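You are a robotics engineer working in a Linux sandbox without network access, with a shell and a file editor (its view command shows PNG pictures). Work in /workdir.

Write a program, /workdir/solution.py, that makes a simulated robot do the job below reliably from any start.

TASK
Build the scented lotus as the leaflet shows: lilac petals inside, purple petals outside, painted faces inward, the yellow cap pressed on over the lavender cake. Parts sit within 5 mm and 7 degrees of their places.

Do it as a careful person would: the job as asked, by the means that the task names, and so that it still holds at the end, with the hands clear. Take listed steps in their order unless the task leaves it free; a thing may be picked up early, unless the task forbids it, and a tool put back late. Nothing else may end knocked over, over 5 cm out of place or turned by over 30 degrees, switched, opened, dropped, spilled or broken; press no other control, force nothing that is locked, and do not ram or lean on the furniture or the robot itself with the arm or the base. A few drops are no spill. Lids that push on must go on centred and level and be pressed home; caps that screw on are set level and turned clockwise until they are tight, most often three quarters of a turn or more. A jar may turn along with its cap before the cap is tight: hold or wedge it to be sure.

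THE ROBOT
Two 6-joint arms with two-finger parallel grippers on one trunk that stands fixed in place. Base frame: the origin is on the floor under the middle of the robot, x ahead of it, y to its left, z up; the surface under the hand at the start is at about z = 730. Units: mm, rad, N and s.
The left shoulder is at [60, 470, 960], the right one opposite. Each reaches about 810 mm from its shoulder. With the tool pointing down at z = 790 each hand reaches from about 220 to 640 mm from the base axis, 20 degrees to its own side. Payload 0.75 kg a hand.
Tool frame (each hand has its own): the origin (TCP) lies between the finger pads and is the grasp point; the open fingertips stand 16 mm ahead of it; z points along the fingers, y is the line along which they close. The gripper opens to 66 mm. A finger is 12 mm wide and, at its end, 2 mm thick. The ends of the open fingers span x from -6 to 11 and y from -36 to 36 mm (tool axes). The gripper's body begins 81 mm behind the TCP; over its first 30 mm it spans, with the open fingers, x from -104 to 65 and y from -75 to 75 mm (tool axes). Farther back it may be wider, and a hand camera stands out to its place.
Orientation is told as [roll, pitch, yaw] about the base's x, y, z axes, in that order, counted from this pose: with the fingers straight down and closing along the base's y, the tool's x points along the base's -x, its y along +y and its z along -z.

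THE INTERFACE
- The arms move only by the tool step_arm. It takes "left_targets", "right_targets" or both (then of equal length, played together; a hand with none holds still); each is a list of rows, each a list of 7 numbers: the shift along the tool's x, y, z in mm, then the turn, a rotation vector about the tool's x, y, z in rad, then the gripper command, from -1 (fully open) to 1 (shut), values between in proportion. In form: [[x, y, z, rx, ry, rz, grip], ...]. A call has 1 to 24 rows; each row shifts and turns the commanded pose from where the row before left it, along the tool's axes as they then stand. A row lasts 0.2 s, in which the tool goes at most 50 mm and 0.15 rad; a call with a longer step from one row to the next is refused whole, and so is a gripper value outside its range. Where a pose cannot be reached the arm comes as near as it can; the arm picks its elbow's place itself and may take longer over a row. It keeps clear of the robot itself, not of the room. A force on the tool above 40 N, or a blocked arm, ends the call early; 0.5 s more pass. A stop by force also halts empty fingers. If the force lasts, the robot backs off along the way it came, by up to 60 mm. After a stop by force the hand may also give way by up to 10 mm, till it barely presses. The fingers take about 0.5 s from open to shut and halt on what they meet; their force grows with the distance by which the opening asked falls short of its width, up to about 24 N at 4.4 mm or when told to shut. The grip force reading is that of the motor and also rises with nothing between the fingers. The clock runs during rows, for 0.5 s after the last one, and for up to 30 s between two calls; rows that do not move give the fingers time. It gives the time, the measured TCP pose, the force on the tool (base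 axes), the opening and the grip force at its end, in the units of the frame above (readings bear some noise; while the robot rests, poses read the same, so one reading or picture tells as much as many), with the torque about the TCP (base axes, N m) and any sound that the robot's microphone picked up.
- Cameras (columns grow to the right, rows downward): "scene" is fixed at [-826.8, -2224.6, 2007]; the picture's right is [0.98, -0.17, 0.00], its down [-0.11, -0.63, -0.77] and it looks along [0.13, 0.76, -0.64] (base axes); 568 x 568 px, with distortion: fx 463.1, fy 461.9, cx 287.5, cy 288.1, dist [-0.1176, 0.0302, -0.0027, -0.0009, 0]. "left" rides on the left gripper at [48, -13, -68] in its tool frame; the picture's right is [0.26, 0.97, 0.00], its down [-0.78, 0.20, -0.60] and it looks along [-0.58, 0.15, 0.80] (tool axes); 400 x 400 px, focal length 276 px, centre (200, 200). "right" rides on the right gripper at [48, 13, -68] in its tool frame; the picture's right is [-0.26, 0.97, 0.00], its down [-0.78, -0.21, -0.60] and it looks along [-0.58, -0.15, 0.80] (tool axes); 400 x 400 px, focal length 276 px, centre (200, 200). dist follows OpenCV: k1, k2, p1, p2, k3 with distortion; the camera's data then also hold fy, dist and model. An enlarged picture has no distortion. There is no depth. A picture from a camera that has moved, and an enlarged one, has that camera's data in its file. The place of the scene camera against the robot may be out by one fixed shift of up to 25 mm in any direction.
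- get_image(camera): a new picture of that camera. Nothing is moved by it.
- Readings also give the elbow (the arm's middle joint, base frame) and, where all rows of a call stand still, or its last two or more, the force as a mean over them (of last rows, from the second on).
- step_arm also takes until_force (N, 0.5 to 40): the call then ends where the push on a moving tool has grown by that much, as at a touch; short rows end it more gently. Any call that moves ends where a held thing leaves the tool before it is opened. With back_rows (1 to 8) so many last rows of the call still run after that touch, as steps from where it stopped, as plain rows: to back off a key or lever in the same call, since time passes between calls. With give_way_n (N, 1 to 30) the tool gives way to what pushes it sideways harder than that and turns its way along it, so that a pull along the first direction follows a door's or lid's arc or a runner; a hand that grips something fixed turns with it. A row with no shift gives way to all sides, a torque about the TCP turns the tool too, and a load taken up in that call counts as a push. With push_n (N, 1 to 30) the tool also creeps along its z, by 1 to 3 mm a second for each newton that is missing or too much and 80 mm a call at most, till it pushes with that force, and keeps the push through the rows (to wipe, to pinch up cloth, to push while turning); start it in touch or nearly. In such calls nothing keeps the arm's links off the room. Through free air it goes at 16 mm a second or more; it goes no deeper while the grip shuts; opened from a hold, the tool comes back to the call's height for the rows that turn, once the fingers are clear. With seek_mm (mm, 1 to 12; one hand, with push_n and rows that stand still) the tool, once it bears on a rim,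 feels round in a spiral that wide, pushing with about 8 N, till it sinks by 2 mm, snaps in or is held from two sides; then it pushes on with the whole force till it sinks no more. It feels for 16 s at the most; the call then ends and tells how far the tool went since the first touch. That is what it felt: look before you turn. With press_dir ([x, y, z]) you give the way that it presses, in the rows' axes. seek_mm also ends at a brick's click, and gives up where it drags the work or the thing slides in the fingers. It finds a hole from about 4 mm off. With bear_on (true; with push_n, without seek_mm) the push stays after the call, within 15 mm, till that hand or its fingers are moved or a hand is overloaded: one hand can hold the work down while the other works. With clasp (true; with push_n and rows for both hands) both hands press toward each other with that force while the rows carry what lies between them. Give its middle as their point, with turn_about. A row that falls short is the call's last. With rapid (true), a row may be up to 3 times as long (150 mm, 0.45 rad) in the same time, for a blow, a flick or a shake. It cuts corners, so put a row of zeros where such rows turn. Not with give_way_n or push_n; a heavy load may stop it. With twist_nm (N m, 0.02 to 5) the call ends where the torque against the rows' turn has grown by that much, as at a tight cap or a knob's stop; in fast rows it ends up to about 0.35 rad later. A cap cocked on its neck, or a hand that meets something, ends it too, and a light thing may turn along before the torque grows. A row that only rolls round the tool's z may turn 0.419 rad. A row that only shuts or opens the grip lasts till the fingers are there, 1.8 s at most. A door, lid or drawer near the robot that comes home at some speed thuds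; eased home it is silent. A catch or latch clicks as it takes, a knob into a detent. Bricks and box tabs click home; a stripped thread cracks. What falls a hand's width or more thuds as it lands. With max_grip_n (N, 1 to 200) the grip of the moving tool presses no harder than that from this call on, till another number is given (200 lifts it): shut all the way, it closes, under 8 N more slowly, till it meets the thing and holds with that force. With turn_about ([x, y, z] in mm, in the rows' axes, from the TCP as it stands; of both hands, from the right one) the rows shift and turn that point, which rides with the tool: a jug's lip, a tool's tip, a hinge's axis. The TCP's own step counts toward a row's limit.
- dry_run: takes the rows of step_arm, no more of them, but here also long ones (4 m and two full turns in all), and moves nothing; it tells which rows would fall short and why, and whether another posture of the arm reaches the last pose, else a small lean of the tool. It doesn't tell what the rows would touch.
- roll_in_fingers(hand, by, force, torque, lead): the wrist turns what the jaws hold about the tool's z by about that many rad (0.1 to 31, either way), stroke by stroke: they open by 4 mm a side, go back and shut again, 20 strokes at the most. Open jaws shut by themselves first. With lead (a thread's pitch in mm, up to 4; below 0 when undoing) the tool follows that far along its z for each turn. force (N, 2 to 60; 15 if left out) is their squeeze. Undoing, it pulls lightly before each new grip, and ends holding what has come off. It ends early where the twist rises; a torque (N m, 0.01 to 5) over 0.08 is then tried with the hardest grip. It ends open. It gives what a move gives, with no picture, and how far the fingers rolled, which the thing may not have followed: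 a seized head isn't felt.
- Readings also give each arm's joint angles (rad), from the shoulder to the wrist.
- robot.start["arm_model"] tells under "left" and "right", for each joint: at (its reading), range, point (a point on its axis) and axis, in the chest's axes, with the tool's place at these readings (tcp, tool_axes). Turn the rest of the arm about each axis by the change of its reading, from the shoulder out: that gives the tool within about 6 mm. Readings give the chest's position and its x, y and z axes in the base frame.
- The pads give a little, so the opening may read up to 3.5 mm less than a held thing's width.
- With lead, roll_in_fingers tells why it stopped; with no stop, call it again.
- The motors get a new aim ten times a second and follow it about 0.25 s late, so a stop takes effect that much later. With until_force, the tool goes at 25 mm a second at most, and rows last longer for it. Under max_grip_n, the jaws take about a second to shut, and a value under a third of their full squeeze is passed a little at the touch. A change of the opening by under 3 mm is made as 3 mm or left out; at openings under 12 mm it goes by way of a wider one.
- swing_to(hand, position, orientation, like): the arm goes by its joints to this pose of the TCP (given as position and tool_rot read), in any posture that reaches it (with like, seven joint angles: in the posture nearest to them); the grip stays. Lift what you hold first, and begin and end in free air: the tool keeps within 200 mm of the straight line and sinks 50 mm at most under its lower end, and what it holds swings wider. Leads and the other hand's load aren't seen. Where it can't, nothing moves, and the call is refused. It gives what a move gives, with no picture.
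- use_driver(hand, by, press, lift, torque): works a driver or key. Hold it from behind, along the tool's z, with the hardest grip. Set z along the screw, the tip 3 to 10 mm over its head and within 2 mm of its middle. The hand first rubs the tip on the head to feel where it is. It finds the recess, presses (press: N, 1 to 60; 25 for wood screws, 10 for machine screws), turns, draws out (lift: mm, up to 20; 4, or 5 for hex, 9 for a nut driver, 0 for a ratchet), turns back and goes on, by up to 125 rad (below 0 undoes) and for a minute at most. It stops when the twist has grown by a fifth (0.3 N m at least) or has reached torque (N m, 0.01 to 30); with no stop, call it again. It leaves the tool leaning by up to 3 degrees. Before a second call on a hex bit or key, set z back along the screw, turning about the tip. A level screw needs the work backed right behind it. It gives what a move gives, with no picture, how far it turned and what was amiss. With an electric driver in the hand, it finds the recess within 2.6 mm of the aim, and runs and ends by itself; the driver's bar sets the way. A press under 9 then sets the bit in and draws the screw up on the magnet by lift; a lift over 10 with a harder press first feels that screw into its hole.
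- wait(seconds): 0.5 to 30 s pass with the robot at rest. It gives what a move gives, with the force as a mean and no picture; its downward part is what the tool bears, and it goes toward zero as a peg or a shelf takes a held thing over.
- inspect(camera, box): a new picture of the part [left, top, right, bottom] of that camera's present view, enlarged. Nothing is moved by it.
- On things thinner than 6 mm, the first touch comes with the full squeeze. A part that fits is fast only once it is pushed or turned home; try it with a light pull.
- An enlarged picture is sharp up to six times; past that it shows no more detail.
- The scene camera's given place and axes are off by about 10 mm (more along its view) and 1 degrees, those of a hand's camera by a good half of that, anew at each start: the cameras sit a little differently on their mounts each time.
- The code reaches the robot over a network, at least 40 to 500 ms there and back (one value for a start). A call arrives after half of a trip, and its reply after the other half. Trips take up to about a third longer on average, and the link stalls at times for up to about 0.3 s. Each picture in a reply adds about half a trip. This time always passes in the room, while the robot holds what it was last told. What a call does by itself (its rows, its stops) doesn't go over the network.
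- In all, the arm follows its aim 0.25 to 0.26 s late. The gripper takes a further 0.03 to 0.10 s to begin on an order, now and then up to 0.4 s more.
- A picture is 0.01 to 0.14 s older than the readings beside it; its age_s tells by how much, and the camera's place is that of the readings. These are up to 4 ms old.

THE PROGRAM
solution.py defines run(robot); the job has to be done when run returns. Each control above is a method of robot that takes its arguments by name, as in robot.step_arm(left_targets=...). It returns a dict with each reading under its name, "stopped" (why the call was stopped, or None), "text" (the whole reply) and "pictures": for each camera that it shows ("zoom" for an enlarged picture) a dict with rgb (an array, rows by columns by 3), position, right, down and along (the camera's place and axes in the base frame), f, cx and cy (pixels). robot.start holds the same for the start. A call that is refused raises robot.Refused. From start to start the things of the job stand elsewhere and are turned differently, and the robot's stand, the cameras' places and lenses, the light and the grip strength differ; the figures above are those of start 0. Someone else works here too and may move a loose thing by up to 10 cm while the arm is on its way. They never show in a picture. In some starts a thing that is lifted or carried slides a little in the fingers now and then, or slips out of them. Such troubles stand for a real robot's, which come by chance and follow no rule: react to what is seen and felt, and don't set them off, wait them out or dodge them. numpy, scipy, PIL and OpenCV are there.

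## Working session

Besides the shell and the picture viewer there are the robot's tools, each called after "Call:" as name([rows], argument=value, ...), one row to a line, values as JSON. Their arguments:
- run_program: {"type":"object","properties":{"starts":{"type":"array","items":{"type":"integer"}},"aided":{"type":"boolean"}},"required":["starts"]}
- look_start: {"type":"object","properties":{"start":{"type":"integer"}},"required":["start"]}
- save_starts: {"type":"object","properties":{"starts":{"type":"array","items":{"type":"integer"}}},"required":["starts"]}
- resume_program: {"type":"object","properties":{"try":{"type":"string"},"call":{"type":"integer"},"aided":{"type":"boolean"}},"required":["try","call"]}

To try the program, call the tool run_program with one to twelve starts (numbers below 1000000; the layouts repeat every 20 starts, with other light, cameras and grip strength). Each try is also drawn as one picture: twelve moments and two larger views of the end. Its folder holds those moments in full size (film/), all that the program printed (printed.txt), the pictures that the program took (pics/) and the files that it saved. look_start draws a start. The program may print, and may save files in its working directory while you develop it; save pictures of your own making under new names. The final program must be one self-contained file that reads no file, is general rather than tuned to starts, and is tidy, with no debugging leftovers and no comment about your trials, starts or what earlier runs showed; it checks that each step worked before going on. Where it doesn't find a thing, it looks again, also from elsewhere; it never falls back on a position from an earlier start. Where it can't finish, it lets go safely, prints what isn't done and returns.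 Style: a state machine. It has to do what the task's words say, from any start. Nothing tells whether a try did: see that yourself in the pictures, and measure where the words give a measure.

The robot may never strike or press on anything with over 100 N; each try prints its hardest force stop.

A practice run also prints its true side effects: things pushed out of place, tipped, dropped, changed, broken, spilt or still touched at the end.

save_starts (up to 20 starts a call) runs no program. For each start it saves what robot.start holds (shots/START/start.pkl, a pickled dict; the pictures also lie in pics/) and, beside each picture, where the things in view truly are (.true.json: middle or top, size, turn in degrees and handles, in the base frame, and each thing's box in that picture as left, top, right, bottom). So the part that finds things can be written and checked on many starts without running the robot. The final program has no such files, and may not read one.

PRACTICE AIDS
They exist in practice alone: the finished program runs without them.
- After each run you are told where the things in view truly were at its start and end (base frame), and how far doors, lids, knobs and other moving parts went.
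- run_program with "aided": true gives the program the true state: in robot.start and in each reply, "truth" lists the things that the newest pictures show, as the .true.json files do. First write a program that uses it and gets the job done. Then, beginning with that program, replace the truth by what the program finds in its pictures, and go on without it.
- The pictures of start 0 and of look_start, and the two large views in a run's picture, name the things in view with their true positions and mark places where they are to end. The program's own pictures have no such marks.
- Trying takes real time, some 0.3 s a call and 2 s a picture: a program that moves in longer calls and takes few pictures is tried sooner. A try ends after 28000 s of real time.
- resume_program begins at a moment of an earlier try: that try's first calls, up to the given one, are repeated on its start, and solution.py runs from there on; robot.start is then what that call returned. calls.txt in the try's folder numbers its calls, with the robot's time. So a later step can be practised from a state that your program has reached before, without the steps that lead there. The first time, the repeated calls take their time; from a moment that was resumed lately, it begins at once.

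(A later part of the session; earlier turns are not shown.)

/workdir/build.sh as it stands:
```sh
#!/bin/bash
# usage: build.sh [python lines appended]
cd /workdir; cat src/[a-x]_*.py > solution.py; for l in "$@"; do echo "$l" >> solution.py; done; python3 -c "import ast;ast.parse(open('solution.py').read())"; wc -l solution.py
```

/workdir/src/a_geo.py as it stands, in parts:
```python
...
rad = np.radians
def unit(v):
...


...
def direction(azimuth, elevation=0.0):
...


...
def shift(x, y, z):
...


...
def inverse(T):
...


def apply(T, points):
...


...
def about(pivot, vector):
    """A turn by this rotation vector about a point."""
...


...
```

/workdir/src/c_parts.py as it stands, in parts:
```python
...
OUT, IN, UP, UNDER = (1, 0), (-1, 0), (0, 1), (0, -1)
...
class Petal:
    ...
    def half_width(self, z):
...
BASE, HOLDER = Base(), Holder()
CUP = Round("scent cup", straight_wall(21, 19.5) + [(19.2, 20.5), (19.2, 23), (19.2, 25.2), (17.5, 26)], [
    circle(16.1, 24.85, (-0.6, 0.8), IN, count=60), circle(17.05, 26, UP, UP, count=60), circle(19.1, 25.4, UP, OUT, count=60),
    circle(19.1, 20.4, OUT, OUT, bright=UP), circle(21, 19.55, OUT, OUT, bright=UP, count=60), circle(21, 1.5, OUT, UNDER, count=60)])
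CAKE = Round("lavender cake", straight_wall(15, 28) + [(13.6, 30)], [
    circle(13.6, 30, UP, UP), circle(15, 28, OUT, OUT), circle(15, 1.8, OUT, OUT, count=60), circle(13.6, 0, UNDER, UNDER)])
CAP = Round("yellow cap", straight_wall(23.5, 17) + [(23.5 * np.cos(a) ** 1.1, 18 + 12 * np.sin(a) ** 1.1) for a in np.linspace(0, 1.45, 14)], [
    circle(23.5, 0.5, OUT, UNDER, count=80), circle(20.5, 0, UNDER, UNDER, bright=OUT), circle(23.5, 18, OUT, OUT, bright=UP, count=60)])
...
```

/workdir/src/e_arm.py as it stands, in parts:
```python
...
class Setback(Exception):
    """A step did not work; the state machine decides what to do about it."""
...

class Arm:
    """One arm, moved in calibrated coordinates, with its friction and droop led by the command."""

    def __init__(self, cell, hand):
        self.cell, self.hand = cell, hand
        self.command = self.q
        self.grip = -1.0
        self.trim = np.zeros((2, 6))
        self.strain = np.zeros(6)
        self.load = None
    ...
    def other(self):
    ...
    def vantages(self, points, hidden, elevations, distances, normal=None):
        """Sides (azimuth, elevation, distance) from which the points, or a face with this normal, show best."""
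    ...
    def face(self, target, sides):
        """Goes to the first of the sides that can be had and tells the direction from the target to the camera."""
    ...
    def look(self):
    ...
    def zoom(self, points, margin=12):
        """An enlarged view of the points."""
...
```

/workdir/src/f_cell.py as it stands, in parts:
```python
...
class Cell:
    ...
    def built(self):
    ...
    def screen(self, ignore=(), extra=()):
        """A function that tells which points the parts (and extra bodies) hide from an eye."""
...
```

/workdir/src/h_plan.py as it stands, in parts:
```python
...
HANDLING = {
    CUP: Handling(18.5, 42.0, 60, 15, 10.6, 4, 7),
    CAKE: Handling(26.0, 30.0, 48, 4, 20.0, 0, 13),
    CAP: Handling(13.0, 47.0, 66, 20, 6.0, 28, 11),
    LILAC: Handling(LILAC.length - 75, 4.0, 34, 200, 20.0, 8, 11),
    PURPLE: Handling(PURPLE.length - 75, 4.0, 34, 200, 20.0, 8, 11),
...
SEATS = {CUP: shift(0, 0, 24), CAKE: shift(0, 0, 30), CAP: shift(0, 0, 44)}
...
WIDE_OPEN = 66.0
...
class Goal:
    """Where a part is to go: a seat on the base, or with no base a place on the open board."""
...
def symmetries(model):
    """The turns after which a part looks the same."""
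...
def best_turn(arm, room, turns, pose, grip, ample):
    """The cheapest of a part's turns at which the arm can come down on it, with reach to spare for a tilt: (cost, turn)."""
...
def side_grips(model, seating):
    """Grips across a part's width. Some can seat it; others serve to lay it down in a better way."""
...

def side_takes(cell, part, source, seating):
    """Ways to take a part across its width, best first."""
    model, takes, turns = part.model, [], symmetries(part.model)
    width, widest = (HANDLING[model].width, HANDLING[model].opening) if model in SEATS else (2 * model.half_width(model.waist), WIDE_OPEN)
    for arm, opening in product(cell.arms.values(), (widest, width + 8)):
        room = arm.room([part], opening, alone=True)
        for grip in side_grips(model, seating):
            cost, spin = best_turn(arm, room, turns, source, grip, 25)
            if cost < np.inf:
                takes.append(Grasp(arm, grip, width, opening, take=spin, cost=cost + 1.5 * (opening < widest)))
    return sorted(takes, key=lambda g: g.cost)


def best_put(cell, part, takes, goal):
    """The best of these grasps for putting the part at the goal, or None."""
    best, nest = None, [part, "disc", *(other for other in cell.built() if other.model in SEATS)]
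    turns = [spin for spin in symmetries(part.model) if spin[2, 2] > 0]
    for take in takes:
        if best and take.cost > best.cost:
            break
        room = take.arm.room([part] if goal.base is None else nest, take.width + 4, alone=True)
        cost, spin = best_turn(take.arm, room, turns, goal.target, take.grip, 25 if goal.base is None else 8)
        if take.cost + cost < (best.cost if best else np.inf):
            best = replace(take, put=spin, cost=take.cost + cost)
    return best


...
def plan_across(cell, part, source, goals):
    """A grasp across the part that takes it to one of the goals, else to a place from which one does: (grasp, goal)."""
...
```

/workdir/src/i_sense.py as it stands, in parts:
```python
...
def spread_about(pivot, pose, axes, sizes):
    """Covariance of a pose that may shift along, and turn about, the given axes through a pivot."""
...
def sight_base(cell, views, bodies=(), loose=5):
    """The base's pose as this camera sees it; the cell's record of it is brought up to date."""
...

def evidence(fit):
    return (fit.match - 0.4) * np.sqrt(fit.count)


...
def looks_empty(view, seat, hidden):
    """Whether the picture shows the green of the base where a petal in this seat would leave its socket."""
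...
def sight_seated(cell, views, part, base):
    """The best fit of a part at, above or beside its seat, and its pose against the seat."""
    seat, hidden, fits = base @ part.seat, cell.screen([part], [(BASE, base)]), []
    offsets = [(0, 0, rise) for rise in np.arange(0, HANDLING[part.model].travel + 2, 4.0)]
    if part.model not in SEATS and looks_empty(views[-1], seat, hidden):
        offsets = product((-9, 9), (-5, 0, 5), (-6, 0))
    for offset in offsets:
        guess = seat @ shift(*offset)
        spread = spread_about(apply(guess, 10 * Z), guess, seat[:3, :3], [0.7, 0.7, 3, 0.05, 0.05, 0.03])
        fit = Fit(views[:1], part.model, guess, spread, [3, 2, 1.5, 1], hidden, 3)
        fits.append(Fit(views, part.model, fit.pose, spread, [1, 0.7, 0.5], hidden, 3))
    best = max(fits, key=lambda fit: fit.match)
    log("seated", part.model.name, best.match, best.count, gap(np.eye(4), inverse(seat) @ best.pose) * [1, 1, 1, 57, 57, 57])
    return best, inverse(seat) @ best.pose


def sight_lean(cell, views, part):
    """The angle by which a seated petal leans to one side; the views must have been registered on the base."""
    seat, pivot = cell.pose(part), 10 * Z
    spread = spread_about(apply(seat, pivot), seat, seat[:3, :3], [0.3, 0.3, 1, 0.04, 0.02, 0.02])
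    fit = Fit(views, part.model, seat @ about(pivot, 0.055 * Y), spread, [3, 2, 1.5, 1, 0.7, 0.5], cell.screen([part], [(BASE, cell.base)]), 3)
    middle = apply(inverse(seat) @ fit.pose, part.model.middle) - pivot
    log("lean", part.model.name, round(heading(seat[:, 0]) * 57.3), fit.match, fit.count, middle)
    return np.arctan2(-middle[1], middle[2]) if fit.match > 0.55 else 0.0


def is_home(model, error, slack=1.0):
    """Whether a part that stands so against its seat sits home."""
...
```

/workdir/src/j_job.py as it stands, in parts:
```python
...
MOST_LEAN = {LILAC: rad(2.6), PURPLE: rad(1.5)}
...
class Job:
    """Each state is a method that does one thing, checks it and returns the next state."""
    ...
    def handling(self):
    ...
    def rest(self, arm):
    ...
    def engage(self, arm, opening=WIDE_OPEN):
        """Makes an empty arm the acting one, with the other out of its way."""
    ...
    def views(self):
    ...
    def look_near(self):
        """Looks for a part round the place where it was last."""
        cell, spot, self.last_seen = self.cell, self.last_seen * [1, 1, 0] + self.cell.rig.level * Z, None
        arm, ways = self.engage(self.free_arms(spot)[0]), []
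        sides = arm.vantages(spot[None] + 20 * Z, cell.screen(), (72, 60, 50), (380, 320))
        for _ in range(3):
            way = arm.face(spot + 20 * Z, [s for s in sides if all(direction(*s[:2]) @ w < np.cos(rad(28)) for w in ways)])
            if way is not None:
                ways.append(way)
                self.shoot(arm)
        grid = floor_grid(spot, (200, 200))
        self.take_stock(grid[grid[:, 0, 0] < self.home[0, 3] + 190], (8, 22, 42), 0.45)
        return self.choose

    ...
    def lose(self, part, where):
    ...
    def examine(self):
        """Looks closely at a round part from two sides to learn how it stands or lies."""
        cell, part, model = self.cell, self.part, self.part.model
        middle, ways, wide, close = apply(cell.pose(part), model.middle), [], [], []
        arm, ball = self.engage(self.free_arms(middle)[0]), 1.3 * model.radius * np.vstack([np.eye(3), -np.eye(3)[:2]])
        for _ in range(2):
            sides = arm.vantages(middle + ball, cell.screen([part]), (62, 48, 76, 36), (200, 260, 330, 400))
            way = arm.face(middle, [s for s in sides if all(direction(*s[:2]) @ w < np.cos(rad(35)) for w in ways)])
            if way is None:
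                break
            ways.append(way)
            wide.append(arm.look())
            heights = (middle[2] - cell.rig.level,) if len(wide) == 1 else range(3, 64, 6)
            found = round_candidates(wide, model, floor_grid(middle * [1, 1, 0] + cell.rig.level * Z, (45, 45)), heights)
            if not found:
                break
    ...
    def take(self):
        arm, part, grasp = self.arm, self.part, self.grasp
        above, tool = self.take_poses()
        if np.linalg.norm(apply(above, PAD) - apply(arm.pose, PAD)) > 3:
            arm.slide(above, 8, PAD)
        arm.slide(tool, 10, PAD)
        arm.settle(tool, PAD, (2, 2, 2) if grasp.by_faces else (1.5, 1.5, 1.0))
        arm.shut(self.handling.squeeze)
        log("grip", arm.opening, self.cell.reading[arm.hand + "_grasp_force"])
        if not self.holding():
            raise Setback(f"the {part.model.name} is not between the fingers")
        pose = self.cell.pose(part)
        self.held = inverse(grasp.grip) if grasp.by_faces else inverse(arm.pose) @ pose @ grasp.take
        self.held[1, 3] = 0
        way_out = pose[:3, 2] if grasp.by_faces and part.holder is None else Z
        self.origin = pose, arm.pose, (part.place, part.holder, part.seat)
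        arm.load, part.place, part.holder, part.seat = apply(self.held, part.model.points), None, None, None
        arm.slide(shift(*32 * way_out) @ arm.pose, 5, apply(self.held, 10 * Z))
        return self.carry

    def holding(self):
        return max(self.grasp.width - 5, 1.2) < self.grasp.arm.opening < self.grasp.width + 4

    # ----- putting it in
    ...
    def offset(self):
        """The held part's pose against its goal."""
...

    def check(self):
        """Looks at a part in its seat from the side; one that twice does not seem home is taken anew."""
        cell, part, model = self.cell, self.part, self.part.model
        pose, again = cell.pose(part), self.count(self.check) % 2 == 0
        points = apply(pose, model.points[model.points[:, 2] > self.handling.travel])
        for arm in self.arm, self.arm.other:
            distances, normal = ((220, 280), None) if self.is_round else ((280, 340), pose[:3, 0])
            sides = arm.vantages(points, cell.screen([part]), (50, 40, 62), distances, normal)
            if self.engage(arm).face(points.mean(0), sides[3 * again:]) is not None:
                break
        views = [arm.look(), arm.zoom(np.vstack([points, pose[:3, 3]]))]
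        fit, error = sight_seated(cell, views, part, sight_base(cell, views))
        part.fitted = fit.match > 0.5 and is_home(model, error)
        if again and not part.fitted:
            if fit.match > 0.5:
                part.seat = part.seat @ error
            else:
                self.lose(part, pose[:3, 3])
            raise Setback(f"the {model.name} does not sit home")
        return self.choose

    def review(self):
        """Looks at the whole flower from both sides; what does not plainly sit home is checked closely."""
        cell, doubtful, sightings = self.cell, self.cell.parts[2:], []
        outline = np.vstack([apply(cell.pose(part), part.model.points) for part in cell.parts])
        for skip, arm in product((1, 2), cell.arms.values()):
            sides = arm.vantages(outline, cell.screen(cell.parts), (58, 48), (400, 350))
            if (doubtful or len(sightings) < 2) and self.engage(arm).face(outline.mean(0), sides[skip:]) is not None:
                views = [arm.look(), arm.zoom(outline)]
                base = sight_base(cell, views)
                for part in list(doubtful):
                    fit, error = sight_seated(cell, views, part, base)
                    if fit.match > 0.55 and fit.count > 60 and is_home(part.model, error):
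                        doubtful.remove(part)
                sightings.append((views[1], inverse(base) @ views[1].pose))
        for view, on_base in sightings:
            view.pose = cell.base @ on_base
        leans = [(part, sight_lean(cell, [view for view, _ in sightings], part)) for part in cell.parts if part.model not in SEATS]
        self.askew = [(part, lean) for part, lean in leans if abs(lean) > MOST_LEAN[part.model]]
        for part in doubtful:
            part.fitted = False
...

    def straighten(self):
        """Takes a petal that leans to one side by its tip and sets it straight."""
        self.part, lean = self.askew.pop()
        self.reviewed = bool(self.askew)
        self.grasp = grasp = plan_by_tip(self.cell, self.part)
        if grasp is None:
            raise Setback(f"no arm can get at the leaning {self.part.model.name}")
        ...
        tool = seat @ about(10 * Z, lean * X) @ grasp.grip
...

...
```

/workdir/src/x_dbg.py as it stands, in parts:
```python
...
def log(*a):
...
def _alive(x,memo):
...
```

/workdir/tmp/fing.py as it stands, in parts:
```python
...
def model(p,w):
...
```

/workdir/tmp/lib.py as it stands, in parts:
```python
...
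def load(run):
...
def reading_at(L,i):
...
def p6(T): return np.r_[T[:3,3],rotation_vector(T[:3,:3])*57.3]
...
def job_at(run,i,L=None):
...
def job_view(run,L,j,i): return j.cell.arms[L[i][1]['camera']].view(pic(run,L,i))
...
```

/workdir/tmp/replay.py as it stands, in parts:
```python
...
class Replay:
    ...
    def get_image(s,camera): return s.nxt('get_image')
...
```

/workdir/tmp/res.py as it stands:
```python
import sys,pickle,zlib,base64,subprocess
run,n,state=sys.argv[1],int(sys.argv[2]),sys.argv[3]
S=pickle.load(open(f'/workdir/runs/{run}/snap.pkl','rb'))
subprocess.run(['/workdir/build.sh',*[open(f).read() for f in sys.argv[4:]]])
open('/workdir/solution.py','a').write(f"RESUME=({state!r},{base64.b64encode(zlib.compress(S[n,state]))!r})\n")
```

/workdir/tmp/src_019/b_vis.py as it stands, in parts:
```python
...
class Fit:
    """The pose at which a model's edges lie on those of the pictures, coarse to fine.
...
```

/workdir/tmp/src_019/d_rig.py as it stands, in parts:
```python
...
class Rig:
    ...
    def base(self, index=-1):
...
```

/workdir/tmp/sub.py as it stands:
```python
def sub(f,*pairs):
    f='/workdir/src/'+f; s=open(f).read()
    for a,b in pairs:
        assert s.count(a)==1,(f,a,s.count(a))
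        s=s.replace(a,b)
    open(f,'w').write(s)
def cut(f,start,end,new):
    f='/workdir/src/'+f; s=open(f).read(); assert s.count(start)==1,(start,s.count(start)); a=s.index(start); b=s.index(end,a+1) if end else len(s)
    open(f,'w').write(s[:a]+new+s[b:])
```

```bash
cd /workdir && cat > tmp/v2.py <<'EOF'
exec(open('/workdir/tmp/replay.py').read())
out=[]
for d in sorted(glob.glob('runs/036_*'))+['runs/029_start162','runs/024_start126','runs/023_start130','runs/023_start134']:
    run=os.path.basename(d)
    T=open(d+'/trace.txt').read().split('\n'); L=load(run); st=None
    for l in T:
        w=l.split()
        if len(w)>2 and w[1]=='==': st=w[2]
        if len(w)>2 and w[1]=='seated' and st=='check' and 'petal' in l:
            i=int(w[0]); z=float(l.split('[')[1].split()[2]) 
            if z<2.4: out.append((run,i,z,None)); continue
            try:
                j=job_at(run,i,L); c=j.cell; views=[job_view(run,L,j,i-1),job_view(run,L,j,i)]; base=sight_base(c,views)
            except Exception as e: print(run,i,'skip',e); continue
            part=j.part; seat=base@part.seat; hidden=c.screen([part],[(BASE,base)]); res=[]
            for rise in (0,4,8,12):
                guess=seat@shift(0,0,rise); spread=spread_about(apply(guess,10*Z),guess,seat[:3,:3],[0.7,0.7,3,0.05,0.05,0.03])
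                f=Fit(views[:1],part.model,guess,spread,[3,2,1.5,1],hidden,3); f=Fit(views,part.model,f.pose,spread,[1,.7,.5],hidden,3)
                res.append(f'{f.match:.2f}@{(inverse(seat)@f.pose)[2,3]:.1f}')
            guess=seat@about(10*Z,0.055*Y); spread=spread_about(apply(seat,10*Z),seat,seat[:3,:3],[0.3,0.3,0.5,0.04,0.02,0.02])
            f=Fit(views[:1],part.model,guess,spread,[3,2,1.5,1],hidden,3); f=Fit(views,part.model,f.pose,spread,[1,.7,.5],hidden,3)
            print(run,i,part.model.name[:3],*res,'| home',f'{f.match:.2f}',p6(inverse(seat)@f.pose).round(1),'sight',unit(apply(inverse(seat),views[0].eye)-70*Z).round(2))
print(len(out),np.percentile([o[2] for o in out],[5,50,95]))
EOF
python3 tmp/v2.py
```

```text
036_start131 272 lil 0.77@0.7 0.78@1.6 0.78@2.5 0.78@3.4 | home 0.76 [-0.4 -0.3  0.   0.2  3.3 -0. ] sight [ 0.59 -0.06  0.8 ]
036_start131 276 lil 0.78@0.8 0.78@1.6 0.78@2.2 0.78@3.0 | home 0.77 [-0.4 -0.3  0.1  0.2  3.3  0. ] sight [ 0.6  -0.06  0.8 ]
036_start131 315 lil 0.75@-0.0 0.76@0.7 0.76@1.4 0.76@2.1 | home 0.75 [-0.4  0.  -0.  -0.   3.3 -0.3] sight [ 0.59 -0.07  0.8 ]
036_start131 365 lil 0.76@0.1 0.76@0.9 0.76@1.5 0.77@2.3 | home 0.76 [-0.4  0.1 -0.  -0.1  3.3 -0.7] sight [ 0.6  -0.06  0.8 ]
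036_start131 559 pur 0.70@1.0 0.70@1.9 0.70@2.7 0.70@3.3 | home 0.70 [-0.3  0.2  0.   0.5  2.3 -1.6] sight [-0.44 -0.6   0.66]
036_start162 204 lil 0.75@0.3 0.75@1.0 0.75@1.7 0.75@2.5 | home 0.75 [-0.4  0.1 -0.  -0.2  3.3 -0.7] sight [ 0.6  -0.07  0.8 ]
036_start162 253 lil 0.73@0.1 0.74@0.8 0.75@1.6 0.75@2.0 | home 0.73 [-0.4 -0.1 -0.   0.   3.3 -0.2] sight [ 0.6  -0.07  0.8 ]
036_start162 524 pur 0.61@3.9 0.62@4.7 0.62@5.4 0.62@6.2 | home 0.55 [-0.8 -0.3  0.1 -2.   4.5 -1. ] sight [-0.43 -0.61  0.67]
036_start162 528 pur 0.61@3.9 0.61@4.7 0.61@5.5 0.62@6.3 | home 0.58 [-0.5 -0.1  0.7 -1.2  4.6  2. ] sight [-0.42 -0.61  0.67]
036_start162 623 pur 0.61@3.5 0.62@4.2 0.62@5.1 0.62@5.8 | home 0.60 [-0.2 -0.3  0.6 -0.4  3.9  2.5] sight [-0.44 -0.61  0.67]
036_start162 627 pur 0.61@3.8 0.62@4.5 0.62@5.3 0.62@6.1 | home 0.59 [-0.3 -0.3  0.7 -0.9  4.4  2.2] sight [-0.43 -0.62  0.66]
036_start162 665 pur 0.60@3.7 0.61@4.4 0.61@5.2 0.61@6.0 | home 0.56 [-0.9 -0.3  0.4 -2.7  5.7  0.8] sight [-0.43 -0.61  0.66]
036_start162 669 pur 0.61@3.7 0.61@4.4 0.62@5.2 0.62@5.9 | home 0.56 [-0.8 -0.3  0.5 -2.5  5.5  1.3] sight [-0.43 -0.61  0.66]
036_start162 707 pur 0.61@3.4 0.61@4.2 0.61@4.8 0.61@5.6 | home 0.61 [-0.5  0.  -0.1 -0.1  3.  -2. ] sight [-0.44 -0.61  0.66]
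036_start162 711 pur 0.60@3.4 0.60@4.2 0.60@5.0 0.60@5.8 | home 0.57 [-0.2 -0.3  0.6 -0.8  4.3  2.2] sight [-0.43 -0.61  0.67]
036_start162 803 pur 0.61@3.9 0.61@4.6 0.62@5.3 0.62@6.1 | home 0.55 [-0.8 -0.3  0.1 -1.9  4.5 -1.1] sight [-0.43 -0.6   0.67]
036_start162 807 pur 0.61@3.9 0.61@4.8 0.61@5.5 0.62@6.3 | home 0.59 [-0.3 -0.2  0.7 -0.7  4.1  2.4] sight [-0.42 -0.62  0.66]
036_start162 848 pur 0.60@3.9 0.61@4.6 0.61@5.4 0.61@6.2 | home 0.58 [-0.4 -0.1  0.7 -1.   4.4  2.1] sight [-0.43 -0.61  0.67]
036_start162 945 pur 0.60@3.6 0.61@4.3 0.61@5.1 0.61@5.9 | home 0.59 [-0.4 -0.1  0.6 -0.7  4.4  2.1] sight [-0.44 -0.61  0.66]
036_start162 949 pur 0.59@3.7 0.60@4.5 0.60@5.2 0.60@6.1 | home 0.58 [-0.3 -0.2  0.7 -0.8  4.3  2.3] sight [-0.43 -0.61  0.66]
036_start162 988 pur 0.61@3.9 0.61@4.7 0.62@5.4 0.62@6.3 | home 0.65 [-0.4  0.2 -0.1  0.4  2.4 -1.9] sight [-0.43 -0.62  0.66]
036_start185 660 pur 0.60@0.7 0.63@3.5 0.64@4.2 0.63@5.0 | home 0.67 [-0.3  0.2  0.1  0.3  2.5 -1.4] sight [-0.45 -0.45  0.77]
036_start186 454 pur 0.72@0.9 0.72@1.6 0.72@2.1 0.72@2.6 | home 0.71 [-0.2  0.1  0.1  0.2  2.4 -1. ] sight [-0.52 -0.42  0.74]
036_start186 679 pur 0.71@1.1 0.71@1.8 0.71@2.5 0.72@3.0 | home 0.70 [-0.3  0.2  0.2  0.2  2.4 -1.2] sight [-0.52 -0.44  0.73]
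036_start187 489 pur 0.74@1.5 0.75@2.2 0.75@3.0 0.75@3.6 | home 0.74 [-0.3  0.1  0.2  0.2  2.4 -1.2] sight [-0.45 -0.44  0.78]
036_start187 552 pur 0.73@1.2 0.73@2.0 0.74@2.6 0.73@3.3 | home 0.72 [-0.2  0.   0.2  0.1  2.4 -1. ] sight [-0.45 -0.43  0.78]
036_start187 622 pur 0.72@0.6 0.73@1.2 0.72@1.9 0.73@2.5 | home 0.72 [-0.3  0.1 -0.   0.5  2.5 -1.5] sight [-0.41 -0.6   0.69]
029_start162 214 lil 0.75@0.2 0.75@0.8 0.75@1.5 0.75@2.4 | home 0.75 [-0.4 -0.2 -0.   0.2  3.3  0. ] sight [ 0.59 -0.07  0.8 ]
029_start162 271 lil 0.77@1.1 0.77@2.0 0.77@2.7 0.77@3.4 | home 0.76 [-0.3 -0.4  0.   0.3  3.2  0. ] sight [ 0.59 -0.06  0.8 ]
029_start162 275 lil 0.77@0.6 0.77@1.3 0.77@2.2 0.77@3.0 | home 0.76 [-0.3 -0.3  0.   0.2  3.3  0. ] sight [ 0.6  -0.06  0.8 ]
029_start162 646 pur 0.59@3.6 0.60@4.4 0.60@5.2 0.60@6.1 | home 0.57 [-0.3 -0.2  0.6 -0.8  4.2  2.3] sight [-0.42 -0.61  0.67]
029_start162 650 pur 0.61@4.0 0.62@4.9 0.62@5.7 0.62@6.5 | home 0.59 [-0.2 -0.2  0.7 -0.6  4.1  2.4] sight [-0.42 -0.62  0.67]
029_start162 693 pur 0.59@3.7 0.60@4.5 0.60@5.2 0.60@6.1 | home 0.58 [-0.2 -0.2  0.6 -0.6  4.   2.5] sight [-0.42 -0.61  0.67]
029_start162 697 pur 0.59@3.6 0.61@4.4 0.61@5.2 0.62@6.0 | home 0.59 [-0.2 -0.3  0.6 -0.5  3.9  2.5] sight [-0.42 -0.61  0.67]
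029_start162 737 pur 0.61@3.7 0.60@4.6 0.61@5.4 0.61@6.2 | home 0.59 [-0.3 -0.2  0.7 -0.8  4.1  2.5] sight [-0.42 -0.61  0.67]
024_start126 320 lil 0.73@2.8 0.73@3.8 0.72@5.4 0.70@7.6 | home 0.71 [-0.6 -0.1  0.3  2.   3.3  1.4] sight [ 0.59 -0.09  0.81]
024_start126 824 pur 0.69@0.9 0.69@1.4 0.69@1.9 0.69@2.5 | home 0.68 [-0.3  0.2  0.2  0.1  2.5 -0.7] sight [-0.52 -0.44  0.73]
023_start130 685 pur 0.23@-3.1 0.22@2.2 0.24@7.3 0.26@10.3 | home 0.22 [-0.2 -0.4 -0.2 -2.6  0.1  0.1] sight [-0.44 -0.62  0.65]
023_start130 689 pur 0.19@-0.9 0.18@1.9 0.19@6.8 0.18@10.2 | home 0.15 [-0.5 -0.4  0.  -2.5  2.6  0.2] sight [-0.48 -0.44  0.76]
139 [-1.81  0.5   2.11]
```

```bash
cd /workdir && cat > tmp/v3.py <<'EOF'
import glob,re,os,numpy as np
for d in sorted(glob.glob('runs/02[3-69]_*')+glob.glob('runs/036_*')):
    st=part=None; ev=[]; first=False; last=None
    T=open(d+'/trace.txt').read().split('\n')
    for k,l in enumerate(T):
        w=l.split()
        if len(w)>3 and w[1]=='==':
            st=w[2]; part=w[3] if w[3][:2]!='t=' else ''
            part={'scent':'cup','lavender':'cake','yellow':'cap'}.get(part,part)
        if len(w)>2 and w[1]=='held' and w[2] not in('final','again'):
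            if T[k+1].split()[2]=='again': l=T[k+1]
            v=np.array([float(x) for x in l.split('[')[1].split(']')[0].split()])
            if st=='align' and (np.linalg.norm(v[:3])>5.5 or np.linalg.norm(v[3:])>6): ev.append(f"{w[0]}:{part}({v[0]:.0f},{v[2]:.0f},{v[4]:.0f}°)")
        if 'SETBACK' in l and ('left the tool' in l or 'not show' in l): ev.append(f'{w[0]}:{part}:OUT')
    if ev: print(os.path.basename(d),*ev[:12])
EOF
python3 tmp/v3.py
```

```text
023_start121 65:cup:OUT 111:cup(2,1,11°)
023_start123 194:lilac(-1,6,-0°) 212:lilac(15,9,18°) 236:lilac(8,9,8°)
023_start127 69:cup:OUT
023_start128 209:lilac(-2,6,-1°) 481:purple(-8,13,-5°) 541:purple(21,-3,13°)
023_start130 602:purple(8,4,1°) 605:purple(-11,1,-2°) 634:purple(-20,-6,-22°) 651:purple(7,2,3°)
023_start134 242:lilac(-2,6,-1°) 460:purple(-5,2,0°) 472:purple(-6,-4,-4°) 483:purple(-11,-0,-8°)
024_start123 380:lilac(6,5,1°) 424:lilac(4,7,3°)
024_start126 168:lilac(2,6,2°) 228:lilac(-0,8,0°) 289:lilac(3,4,2°) 352:lilac(1,5,2°) 404:lilac(3,0,3°)
024_start130 267:lilac(0,3,1°)
024_start134 316:lilac(3,2,1°) 826:purple(-9,-3,-6°) 830:purple(5,3,4°) 847:purple(-6,-4,-5°) 851:purple(6,3,4°) 861:purple(-7,-2,-5°) 865:purple(5,2,4°) 880:purple(-4,3,-3°) 938:purple(-4,-4,-4°)
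025_start123 369:lilac(3,7,-0°)
025_start126 708:purple(3,7,1°)
025_start131 136:cake:OUT
026_start141 391:lilac(2,12,2°) 553:purple(2,10,-0°)
026_start148 79:cup(2,1,10°)
026_start154 157:lilac(2,11,-1°)
029_start162 668:purple(0,9,-4°) 716:purple(0,8,-4°)
029_start166 659:purple(0,-6,-0°)
036_start131 447:lilac(-1,-7,0°)
036_start162 545:purple(-1,10,-5°) 644:purple(2,6,-4°) 686:purple(2,6,-3°) 824:purple(-0,8,-4°) 967:purple(1,6,-4°)
036_start180 609:purple(0,-6,0°)
036_start183 218:lilac(1,6,-0°)
036_start184 69:cup:OUT
036_start185 640:purple(2,5,-0°)
036_start188 595:purple(5,4,3°) 613:purple(5,4,3°) 677:purple(5,5,3°)
```

```bash
cd /workdir && cat > tmp/v3.py <<'EOF'
import glob,re,os,numpy as np,pickle
for d in sorted(glob.glob('runs/02[3-69]_*')+glob.glob('runs/036_*')):
    st=part=None; ev=[]; first=False; last=None
    T=open(d+'/trace.txt').read().split('\n')
    for k,l in enumerate(T):
        w=l.split()
        if len(w)>3 and w[1]=='==':
            st=w[2]; part=w[3] if w[3][:2]!='t=' else ''
            part={'scent':'cup','lavender':'cake','yellow':'cap','lilac':'L','purple':'P'}.get(part,part)
            if st=='take': first=True
        if len(w)>2 and w[1]=='held' and w[2] not in('final','again'):
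            if T[k+1].split()[2]=='again': l=T[k+1]
            v=np.array([float(x) for x in l.split('[')[1].split(']')[0].split()])
            if st=='align' and first: ev.append(f"{part if len(part)>1 else ''}{v[2]:.0f}"); first=False
        if 'SETBACK' in l and ('left the tool' in l or 'not show' in l): ev.append(f'{part}:OUT')
    if ev: print(os.path.basename(d)[:3],d[-3:],*ev[:18])
L=pickle.load(open('runs/023_start127/log.pkl','rb'))
print([(i,L[i][2].get('left_grip_width')) for i in range(63,70)])
EOF
python3 tmp/v3.py
```

```text
023 120 cup1 cake-0 cap-0 1 1 1 -1 2 1 -1 1 -1 1
023 121 cup:OUT cup-0 cup-0 cake1 cap-1 2 1 1 2 2 0 -1 3 -2 -2
023 122 cup-0 cake-0 cap-1 0 0 -0 0 -1 -1 1 3 0 -1 -0
023 123 cup-1 cake-2 cap1 -0 2 3 1 -2
023 124 cup-0 cake1 cap-2 4 1 2 2 3 2 -1 -1 -0 -1
023 125 cup-0 cake-0 cap-1 1 2 2 1 0 -0 1 -1 -2 -1
023 126 cup-0 cake0 cap-0 0 1 1 1 4 -0 2 0 1 -3
023 127 cup:OUT cake1 cap0 4 3 2 3 2 4 -2 -1 -1 -0
023 128 cup1 cake1 cap-1 -2 6 2 1 -0 -1 -0 0 -2 -2
023 129 cup-0 cake2 cake-0 cap-1 1 2 2 4 4 2 -1 2 3 1
023 130 cup1 cake0 cap0 4 3 0 2 3 -1 -2 1 1 0
023 134 cup-1 0 cake2 cake-1 cap0 6 1 2 0 1 2 -1 -3 0 -2 1
024 122 cup-2 cake0 cap-1 2 0 -1 -0 -1 -2 -2 -1 -1 2
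024 123 cup1 cake-1 cap0 1 1 2 1 5
024 126 cup-0 cake0 cap0 6 8 4 5 0 -1 1 2 -3 -3 -1 -1
024 130 cup1 cake-1 cap-0 -1 0 3 0 -1 -3 -1 -2 -1 -1
024 134 cup-0 -1 cake2 cake1 cap-1 1 2 0 1 1 -0 -2 -3 -2 1
025 122 cup-0 cake0 cap-0 -1 -2 -2 -1 -1 -3 -2 -1 1 -1
025 123 cup0 cake-1 cap-1 -2 -0 2 4 7 2 -0 -2 -0 -2
025 126 cup3 cup1 cake1 cap0 -1 -1 -2 -1 -2 -2 -2 -1 -2 7
025 130 cup2 cake-0 cap-0 -1 0 -1 -1 -2 -1 -2 -1 -1 -1
025 131 cup0 cake-1 cake:OUT cap-0 cap-0 cap1 cap0 cap-0 cap1 cap0 cap0 0 -1 -1 -2 -5 0 -2
025 132 cup-1 cake0 cap-1 -1 0 4 -1 -1 0 -2 4 -2 0
025 133 cup-1 cake1 cap-1 -1 -0 -0 -1 3 -2 -3 -2 -4 -1
025 134 cup-0 -0 cake-0 cake-1 cap0 0 -0 1 -1 -3 -2 -3 -2 -3 -2
026 140 cup-1 cake0 cap-1 3 5 -2 -0 3 -1 0 4 -3 -4
026 141 cup-0 cake2 cap-1 4 1 3 -1 12 -1 -2 10 -2 3
026 144 cup1 cake0 cap-0 -1 0 0 0 -2 -2 -1 -3 -3 -2
026 145 cup0 cake-0 cap-1 -1 -0 -2 -3 -2 0 -1 0 -3 -1
026 146 cup0 cup1 cake2 cap-1 -0 0 3 -2 -2 -3 0 -2 -2 -2
026 147 cup-1 cake0 cap-1 1 -0 -0 2 -2 -3 -2 -3 -3 -2
026 148 cup-0 cup0 cake2 cap-0 -2 -0 0 -1 -1 -2 -1 -1 0 -2
026 149 cup1 cake1 cake-0 cap-0 -1 1 -1 5 -1 -1 -1 -2 -4 -2
026 151 cup-1 cake3 cap-0 cap-1 -1 5 -1 0 -1 -3 1 1 -4 -3
026 154 cup1 cup-0 11 cake1 cake-1 cap-0 1 -1 -1 -1 -4 -1 -2 -3 -1 -1
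026 155 cup-1 cake1 cap-1 -1 -1 -2 -2 -3 1 0 -1 -2 -4
026 156 cup-1 cake-0 cap-0 -1 -1 -1 -1 -2 -2 -3 -1 -2 -2
029 157 cup-0 cake2 cap-1 -1 -1 -1 -4 -4 -2 -3 -3 -2 0
029 158 cup1 cake2 cap-2 2 0 -1 -3 -1 -1 2 -1 -1 4
029 159 cup1 cake-1 cap-0 -0 -0 -0 -2 -3 -2 -4 -4 -2 -3
029 162 cup-0 cake-0 cap2 -1 -2 3 1 0 -2 -2 -1 -2 9 8 3
029 165 cup0 cake-0 cap-0 0 -0 -0 -3 -1 -2 -0 -3 -4 -2
029 166 cup0 cake0 cap-1 -1 -0 -2 -1 -4 -2 -2 -3 -2 -6
029 171 cup-1 cake-1 cap-1 cap-1 -2 -1 -3 -2 -2 -2 -2 -1 -2 -1
029 174 cup1 2 cake0 cake-0 cap-0 -1 1 0 0 0 -2 -2 3 -2 -2
036 131 cup-1 cake-2 cap-1 cap-1 1 -2 4 -0 -0 -7 -1 -0 1 -4 -4
036 162 cup-0 cake1 cap-1 -2 -1 3 -1 -1 5 -2 10 -2 6 6 5 -3 8 1
036 180 cup1 cake0 cap-0 -1 0 0 0 1 -1 -1 -2 -2 -6
036 181 cup-0 cake1 cap0 -0 -1 -0 -2 -2 -2 -2 -2 -3 -3
036 182 cup-2 cake1 cap1 -2 -1 -2 -2 -2 -2 -1 -1 -3 -3
036 183 cup-0 cake-0 cap0 -1 6 -0 1 2 3 -3 -2 -1 2
036 184 cup:OUT
036 185 cup-0 cake-0 cap-1 -0 1 -2 -3 -2 -1 -0 -2 -2 5
036 186 cup0 cake1 cap0 -2 1 -2 -3 -2 -2 -3 -3 -2 -2
036 187 cup-1 cake0 cap-1 3 0 3 0 3 -2 -2 -4 -2 -2
036 188 cup-0 cake-0 cap-1 -2 -2 0 -1 -2 -2 -1 -2 -2 -3
036 189 cup-0 cake2 cake1 cap-0 -2 -1 -2 -3 -1 -2 -3 -2 -2 -3
[(63, 59.8), (64, 40.1), (65, 40.1), (66, 36.4), (67, 36.4), (68, None), (69, None)]
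```

```bash
cd /workdir && cat > tmp/p5.py <<'EOF'
exec(open('/workdir/tmp/replay.py').read())
import time
def job_state(run,state,name):
    S=pickle.load(open(f'/workdir/runs/{run}/snap.pkl','rb')); L=load(run)
    for k in S:
        if k[1]==state:
            j=object.__new__(Job); j.__dict__.update(_alive(pickle.loads(S[k]),{})); j.cell.reading=reading_at(L,k[0])
            if j.part.model.name==name: return j
for run in sys.argv[1:]:
    for model,rise,tilts in ((CUP,5,(12,25)),(CAKE,14,(10,20)),(CAP,8,(8,18))):
        j=job_state(run,'plan',model.name); c=j.cell; res=[]; t=time.time()
        for tilt in tilts:
            for az in range(0,360,90):
                pose=c.base@SEATS[model]@shift(0,0,rise); pose=about(pose[:3,3],rad(tilt)*direction(rad(az+20)))@pose
                j.part.place=pose; p=plan_across(c,j.part,pose,[Goal(SEATS[model],c.base)])
                res.append('--' if not p else f"{p[0].arm.hand[0]}{p[0].cost:.0f}{'' if p[1].base is not None else '*'}")
        print(run,model.name,*res,f'{time.time()-t:.0f}s')
EOF
python3 tmp/p5.py 036_start180 036_start186
```

```text
036_start180 scent cup l6 l6 l6 l6 -- -- -- -- 29s
036_start180 lavender cake l1 l1 l1 l1 l1 l1 l1 l1 21s
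036_start180 yellow cap l2 l2 l2 l2 l2 l2 l1 l2 18s
036_start186 scent cup -- -- -- -- -- -- -- -- 12s
036_start186 lavender cake l2 l2 l2 l2 l3 l3 l3 l3 8s
036_start186 yellow cap l3 l3 l3 l3 l4 l4 l3 l4 8s
```

```bash
cd /workdir && cat > tmp/e1.py <<'EOF'
exec(open('/workdir/tmp/sub.py').read())
sub('h_plan.py',('''def side_takes(cell, part, source, seating):
    """Ways to take a part across its width, best first."""
    model, takes, turns = part.model, [], symmetries(part.model)
    width, widest = (HANDLING[model].width, HANDLING[model].opening) if model in SEATS else (2 * model.half_width(model.waist), WIDE_OPEN)
    for arm, opening in product(cell.arms.values(), (widest, width + 8)):
        room = arm.room([part], opening, alone=True)
        for grip in side_grips(model, seating):
            cost, spin = best_turn(arm, room, turns, source, grip, 25)
''','''def surroundings(cell, part, pose):
    """What the fingers may come close to when they hold a part in this pose, and how much room they should have else."""
    if np.linalg.norm((pose - cell.base)[:2, 3]) > 25:
        return [part], 25
    return [part, "disc", *(other for other in cell.built() if other.model in SEATS)], 8


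def side_takes(cell, part, source, seating):
    """Ways to take a part across its width, best first."""
    model, takes, turns = part.model, [], symmetries(part.model)
    width, widest = (HANDLING[model].width, HANDLING[model].opening) if model in SEATS else (2 * model.half_width(model.waist), WIDE_OPEN)
    close, ample = surroundings(cell, part, source)
    for arm, opening in product(cell.arms.values(), (widest, width + 8)):
        room = arm.room(close, opening, alone=True)
        for grip in side_grips(model, seating):
            cost, spin = best_turn(arm, room, turns, source, grip, ample)
'''),
('''    best, nest = None, [part, "disc", *(other for other in cell.built() if other.model in SEATS)]
''','''    best, (close, ample) = None, surroundings(cell, part, goal.target)
'''),
('''        room = take.arm.room([part] if goal.base is None else nest, take.width + 4, alone=True)
        cost, spin = best_turn(take.arm, room, turns, goal.target, take.grip, 25 if goal.base is None else 8)
''','''        cost, spin = best_turn(take.arm, take.arm.room(close, take.width + 4, alone=True), turns, goal.target, take.grip, ample)
'''))
EOF
python3 tmp/e1.py; sed -i 's/for model,rise,tilts in ((CUP,5,(12,25)),(CAKE,14,(10,20)),(CAP,8,(8,18))):/for model,rise,tilts in ((CUP,1,(0,)),(CUP,5,(12,)),(CUP,9,(25,))):/' tmp/p5.py; python3 tmp/p5.py 036_start180 036_start186 036_start184 036_start162
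```

```text
036_start180 scent cup r4 r4 r4 r4 9s
036_start180 scent cup l4 l4 l4 l4 10s
036_start180 scent cup -- r7* l3 l4 14s
036_start186 scent cup l6 l6 l6 l6 3s
036_start186 scent cup -- -- -- -- 6s
036_start186 scent cup -- -- -- -- 6s
036_start184 scent cup l4 l4 l4 l4 10s
036_start184 scent cup l4 l4 l3 l4 10s
036_start184 scent cup l7 -- l3 l4 11s
036_start162 scent cup l5 l5 l5 l5 6s
036_start162 scent cup l4 l4 l4 l4 7s
036_start162 scent cup -- l7* l3 l4 12s
```

```bash
cd /workdir && python3 -c "
import pickle
for run,a in (('022_start109',398),('022_start14',62),('023_start121',63),('025_start131',133)):
    L=pickle.load(open(f'runs/{run}/log.pkl','rb'))
    print(run,[(i,L[i][0][:5],L[i][2].get('time'),L[i][2].get('left_grip_width'),bool(L[i][2].get('stopped')),L[i][2].get('heard')) for i in range(a,a+6)])
"; sed -n '/125 ==/,/^256/p' runs/025_start131/trace.txt | cut -c1-150 | head -60
```

```text
022_start109 [(398, 'step_', 987.1, 28.8, False, None), (399, 'step_', 990.0, 5.8, True, None), (400, 'swing', 991.2, 0.0, False, None), (401, 'swing', 992.4, 0.0, False, None), (402, 'step_', 994.2, 12.2, False, None), (403, 'step_', 997.5, 12.2, False, None)]
022_start14 [(62, 'step_', 120.8, 39.8, False, None), (63, 'step_', 123.3, 39.8, False, None), (64, 'step_', 127.5, 2.9, True, None), (65, 'swing', 128.4, 0.0, False, None), (66, 'swing', 129.3, 0.0, False, None), (67, 'step_', 130.6, 12.0, False, None)]
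023_start121 [(63, 'step_', 119.3, 40.2, False, None), (64, 'step_', 121.7, 0.0, True, None), (65, 'swing', 122.6, 0.0, False, None), (66, 'swing', 123.4, 0.0, False, None), (67, 'step_', 124.8, 12.0, False, None), (68, 'step_', 127.6, 12.0, False, None)]
025_start131 [(133, 'step_', 237.1, 29.6, False, None), (134, 'step_', 238.4, 37.4, False, None), (135, 'step_', 240.4, 36.7, True, None), (136, 'swing', 241.3, 36.7, False, None), (137, 'swing', 242.2, 36.7, False, None), (138, 'step_', 243.5, 48.8, False, None)]
```

```bash
cd /workdir && cat > tmp/e1.py <<'EOF'
exec(open('/workdir/tmp/sub.py').read())
sub('i_sense.py',('''        fits.append(Fit(views, part.model, fit.pose, spread, [1, 0.7, 0.5], hidden, 3))
    best = max(fits, key=lambda fit: fit.match)
''','''        fit = Fit(views, part.model, fit.pose, spread, [1, 0.7, 0.5], hidden, 3)
        fits.append((fit.match - 0.002 * max(offset[2], 0), fit))
    best = max(fits, key=lambda entry: entry[0])[1]
'''),
('looks_empty(views[-1], seat, hidden)','looks_empty(views[1 % len(views)], seat, hidden)'),
('''def sight_lean(cell, views, part):
    """The angle by which a seated petal leans to one side; the views must have been registered on the base."""
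    seat, pivot = cell.pose(part), 10 * Z
''','''def sight_lean(cell, views, part, base):
    """The angle by which a seated petal leans to one side."""
    seat, pivot = base @ part.seat, 10 * Z
'''),
('cell.screen([part], [(BASE, cell.base)]), 3)','cell.screen([part], [(BASE, base)]), 3)'),
('''def evidence(fit):''','''class Panorama:
    """Pairs of a wide and a close view from several sides, newest first, all set to agree on where the base stands."""

    def __init__(self, cell):
        self.cell, self.views, self.base = cell, [], None

    def add(self, arm, points):
        pair = [arm.look(), arm.zoom(points)]
        base = sight_base(self.cell, pair)
        for view in self.views:
            view.pose = base @ inverse(self.base) @ view.pose
        self.views, self.base = pair + self.views, base


def evidence(fit):'''))
sub('e_arm.py',('''class Arm:
''','''def apart(sides, ways, degrees):
    """The sides that lie at least so far from each of the ways already looked from."""
    return [side for side in sides if all(direction(*side[:2]) @ way < np.cos(rad(degrees)) for way in ways)]


class Arm:
'''))
sub('j_job.py',('[s for s in sides if all(direction(*s[:2]) @ w < np.cos(rad(28)) for w in ways)]','apart(sides, ways, 28)'),
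('[s for s in sides if all(direction(*s[:2]) @ w < np.cos(rad(35)) for w in ways)]','apart(sides, ways, 35)'),
('''    def holding(self):
        return max(self.grasp.width - 5, 1.2) < self.grasp.arm.opening < self.grasp.width + 4
''','''    def holding(self, slack=np.inf):
        """Whether something is between the fingers; a part that has slid may be held where it is narrower."""
        return max(self.grasp.width - slack, 1.2) < self.grasp.arm.opening < self.grasp.width + 4
'''),
('''        if not self.holding():
            raise Setback(f"the {part.model.name} is not between''','''        if not self.holding(slack=5):
            raise Setback(f"the {part.model.name} is not between'''))
cut('j_job.py','    def check(self):','    def straighten(self):','''    def check(self):
        """Looks at a part in its seat, if in doubt from a second side; one that is not home is taken anew."""
        cell, part, model = self.cell, self.part, self.part.model
        pose, panorama, ways = cell.pose(part), Panorama(cell), []
        points = apply(pose, model.points[model.points[:, 2] > self.handling.travel])
        distances, normal = ((220, 280), None) if self.is_round else ((280, 340), pose[:3, 0])
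        for arm in [self.arm] * 2 + [self.arm.other] * 2:
            sides = apart(arm.vantages(points, cell.screen([part]), (50, 40, 62), distances, normal), ways, 35)
            way = self.engage(arm).face(points.mean(0), sides) if len(ways) < 2 else None
            if way is not None:
                ways.append(way)
                panorama.add(arm, np.vstack([points, pose[:3, 3]]))
                fit, error = sight_seated(cell, panorama.views, part, panorama.base)
                part.fitted = fit.match > 0.5 and is_home(model, error)
            if part.fitted:
                return self.choose
        if not ways:
            raise Setback(f"no camera can get a view of the {model.name}")
        if fit.match > 0.5:
            part.seat = part.seat @ error
        else:
            self.lose(part, pose[:3, 3])
        raise Setback(f"the {model.name} does not sit home")

    def review(self):
        """Looks at the whole flower from both sides; what does not plainly sit home is checked closely."""
        cell, doubtful, panorama = self.cell, self.cell.parts[2:], Panorama(self.cell)
        outline = np.vstack([apply(cell.pose(part), part.model.points) for part in cell.parts])
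        for skip, arm in product((1, 2), cell.arms.values()):
            sides = arm.vantages(outline, cell.screen(cell.parts), (58, 48), (400, 350))
            if (doubtful or len(panorama.views) < 4) and self.engage(arm).face(outline.mean(0), sides[skip:]) is not None:
                panorama.add(arm, outline)
                for part in list(doubtful):
                    fit, error = sight_seated(cell, panorama.views[:2], part, panorama.base)
                    if fit.match > 0.55 and fit.count > 60 and is_home(part.model, error):
                        doubtful.remove(part)
        if not panorama.views:
            raise Setback("no camera can get a view of the flower")
        leans = [(part, sight_lean(cell, panorama.views[1::2], part, panorama.base)) for part in cell.parts if part.model not in SEATS]
        self.askew = [(part, lean) for part, lean in leans if abs(lean) > MOST_LEAN[part.model]]
        for part in doubtful:
            part.fitted = False
        self.reviewed = True
        return self.choose

''')
EOF
python3 tmp/e1.py; grep -n "engage(arm).face(points" src/j_job.py; grep -n " == check" runs/036_start162/trace.txt | sed -n 9,14p;  python3 tmp/res.py 036_start162 516 check
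```

```text
552:            way = self.engage(arm).face(points.mean(0), sides) if len(ways) < 2 else None
377:455 == check purple petal t=877
432:516 == check purple petal t=1001
436:524 == check purple petal t=1019
480:561 == check purple petal t=1077
524:615 == check purple petal t=1194
528:623 == check purple petal t=1212
2444 solution.py
```

Call:
resume_program(try="036_start162", call=516)

```text
start 162: the program ran to its end; ended at 1453 s after 217 calls; force stops 0; side effects: none; picture: runs/037_start162/film.png
truly, at the start (base frame, mm): lilac petal middle [358.0, 305.0, 810.0], turned -90.0 degrees; lilac petal middle [418.0, 342.0, 810.0], turned -90.0 degrees; lilac petal middle [478.0, 379.0, 810.0], turned -90.0 degrees; lilac petal middle [538.0, 416.0, 810.0], turned -90.0 degrees; lilac petal middle [598.0, 453.0, 810.0], turned -90.0 degrees; purple petal middle [351.0, -145.0, 825.0], turned -90.0 degrees; purple petal middle [411.0, -182.0, 825.0], turned -90.0 degrees; purple petal middle [471.0, -219.0, 825.0], turned -90.0 degrees; purple petal middle [531.0, -256.0, 825.0], turned -90.0 degrees; purple petal middle [591.0, -293.0, 825.0], turned -90.0 degrees; flower heart cap middle [472.0, -75.0, 754.0], turned 153.0 degrees; grey craft board middle [480.0, 80.0, 744.0], turned -90.0 degrees; lotus base middle [515.0, 80.0, 764.0], turned -90.0 degrees
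truly, at the end (base frame, mm): scent cup middle [517.0, 76.0, 776.0], turned -71.0 degrees; lilac petal middle [473.0, 108.0, 833.0], turned 54.0 degrees; lilac petal middle [473.0, 44.0, 833.0], turned 126.0 degrees; lilac petal middle [534.0, 24.0, 833.0], turned -162.0 degrees; lilac petal middle [572.0, 76.0, 833.0], turned -90.0 degrees; lilac petal middle [534.0, 128.0, 833.0], turned -18.0 degrees; purple petal middle [403.0, 76.0, 835.0], turned 90.0 degrees; purple petal middle [482.0, 184.0, 835.0], turned 18.0 degrees; purple petal middle [609.0, 143.0, 835.0], turned -54.0 degrees; purple petal middle [609.0, 9.0, 835.0], turned -126.0 degrees; purple petal middle [482.0, -32.0, 835.0], turned 162.0 degrees; flower heart cap middle [517.0, 76.0, 798.0], turned -175.0 degrees
The lotus is built.
last: 215 == stop purple petal t=1445 built 13
```

```bash
cd /workdir && grep -E "== (check|review|straighten)|seated|lean" runs/037_start162/trace.txt | cut -c1-120 | head -50
```

```text
0 == check purple petal t=1001
8 seated purple petal 0.61 294 [0.1 0.2 3.7 1.8 2.1 2. ]
13 seated purple petal 0.67 530 [-0.6  0.1 -0.3 -0.4  2.9 -0.9]
58 == check purple petal t=1121
66 seated purple petal 0.66 274 [-0.   0.5 -0.5  0.4  2.2 -1.9]
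121 == check purple petal t=1248
129 seated purple petal 0.65 276 [-0.1  0.6 -0.   0.7  2.2 -2.1]
190 == check purple petal t=1392
198 seated purple petal 0.60 294 [0.2 0.2 3.6 1.9 2.1 2.2]
203 seated purple petal 0.67 530 [-0.8  0.3 -0.7 -0.4  3.2 -1. ]
203 == review purple petal t=1421
209 seated yellow cap 0.80 220 [-0.4 -0.4 -0.2 -0.9  0.1  0. ]
209 seated lilac petal 0.81 160 [-0.4  0.2  3.8  1.4  3.3  1.9]
209 seated lilac petal 0.69 234 [-0.1 -0.1 -1.   0.3  2.3  0.1]
209 seated lilac petal 0.81 226 [-1.2 -0.1 -0.2  0.   2.8 -0.7]
209 seated lilac petal 0.63 210 [-0.6  0.3  1.1 -0.3  1.7  4.2]
209 seated lilac petal 0.73 196 [-0.2 -0.1 -0.2 -0.6  2.   0.4]
209 seated purple petal 0.69 173 [-0.4  0.4  0.4 -0.2  4.6  0.3]
209 seated purple petal 0.64 290 [-0.1  0.3  2.7  1.4  2.6  1.5]
209 seated purple petal 0.79 218 [-0.   0.7 -1.1  0.4  3.6  0. ]
209 seated purple petal 0.78 196 [-0.4 -0.2 -0.8 -0.1  3.8  0.8]
209 seated purple petal 0.63 284 [ 0.1  0.4  1.4 -0.9  3.  -1.7]
215 seated lilac petal 0.72 110 [-0.5 -0.3  0.4 -2.1  3.   1.2]
215 lean lilac petal -145 0.78 138 [ 3.2  0.1 56.7]
215 lean lilac petal -73 0.69 207 [ 2.6 -0.1 55.6]
215 lean lilac petal -1 0.69 214 [ 2.4 -0.1 56.6]
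215 lean lilac petal 143 0.69 207 [ 3.1  0.7 56.7]
215 lean lilac petal 71 0.74 212 [ 2.9 -0.4 56.6]
215 lean purple petal 179 0.64 234 [ 4.9  0.7 72.8]
215 lean purple petal -109 0.62 271 [ 3.7 -0.3 71.1]
215 lean purple petal 35 0.75 225 [ 4.8  0.1 71.5]
215 lean purple petal -37 0.71 179 [ 3.9 -0.  71.8]
215 lean purple petal 107 0.69 235 [ 6.1 -0.  71.1]
```

```bash
cd /workdir && cat > tmp/stop3.py <<'EOF'
_choose=Job.choose
def choose(self):
    return self.stop if len(self.cell.built())>=3 and self.held is None else _choose(self)
Job.choose=choose
def stop(self):
    for a in self.cell.arms.values(): self.rest(a)
    self.cell.robot.get_image(camera='scene')
Job.stop=stop
EOF
python3 tmp/res.py 036_start184 67 align tmp/stop3.py
```

```text
2453 solution.py
```

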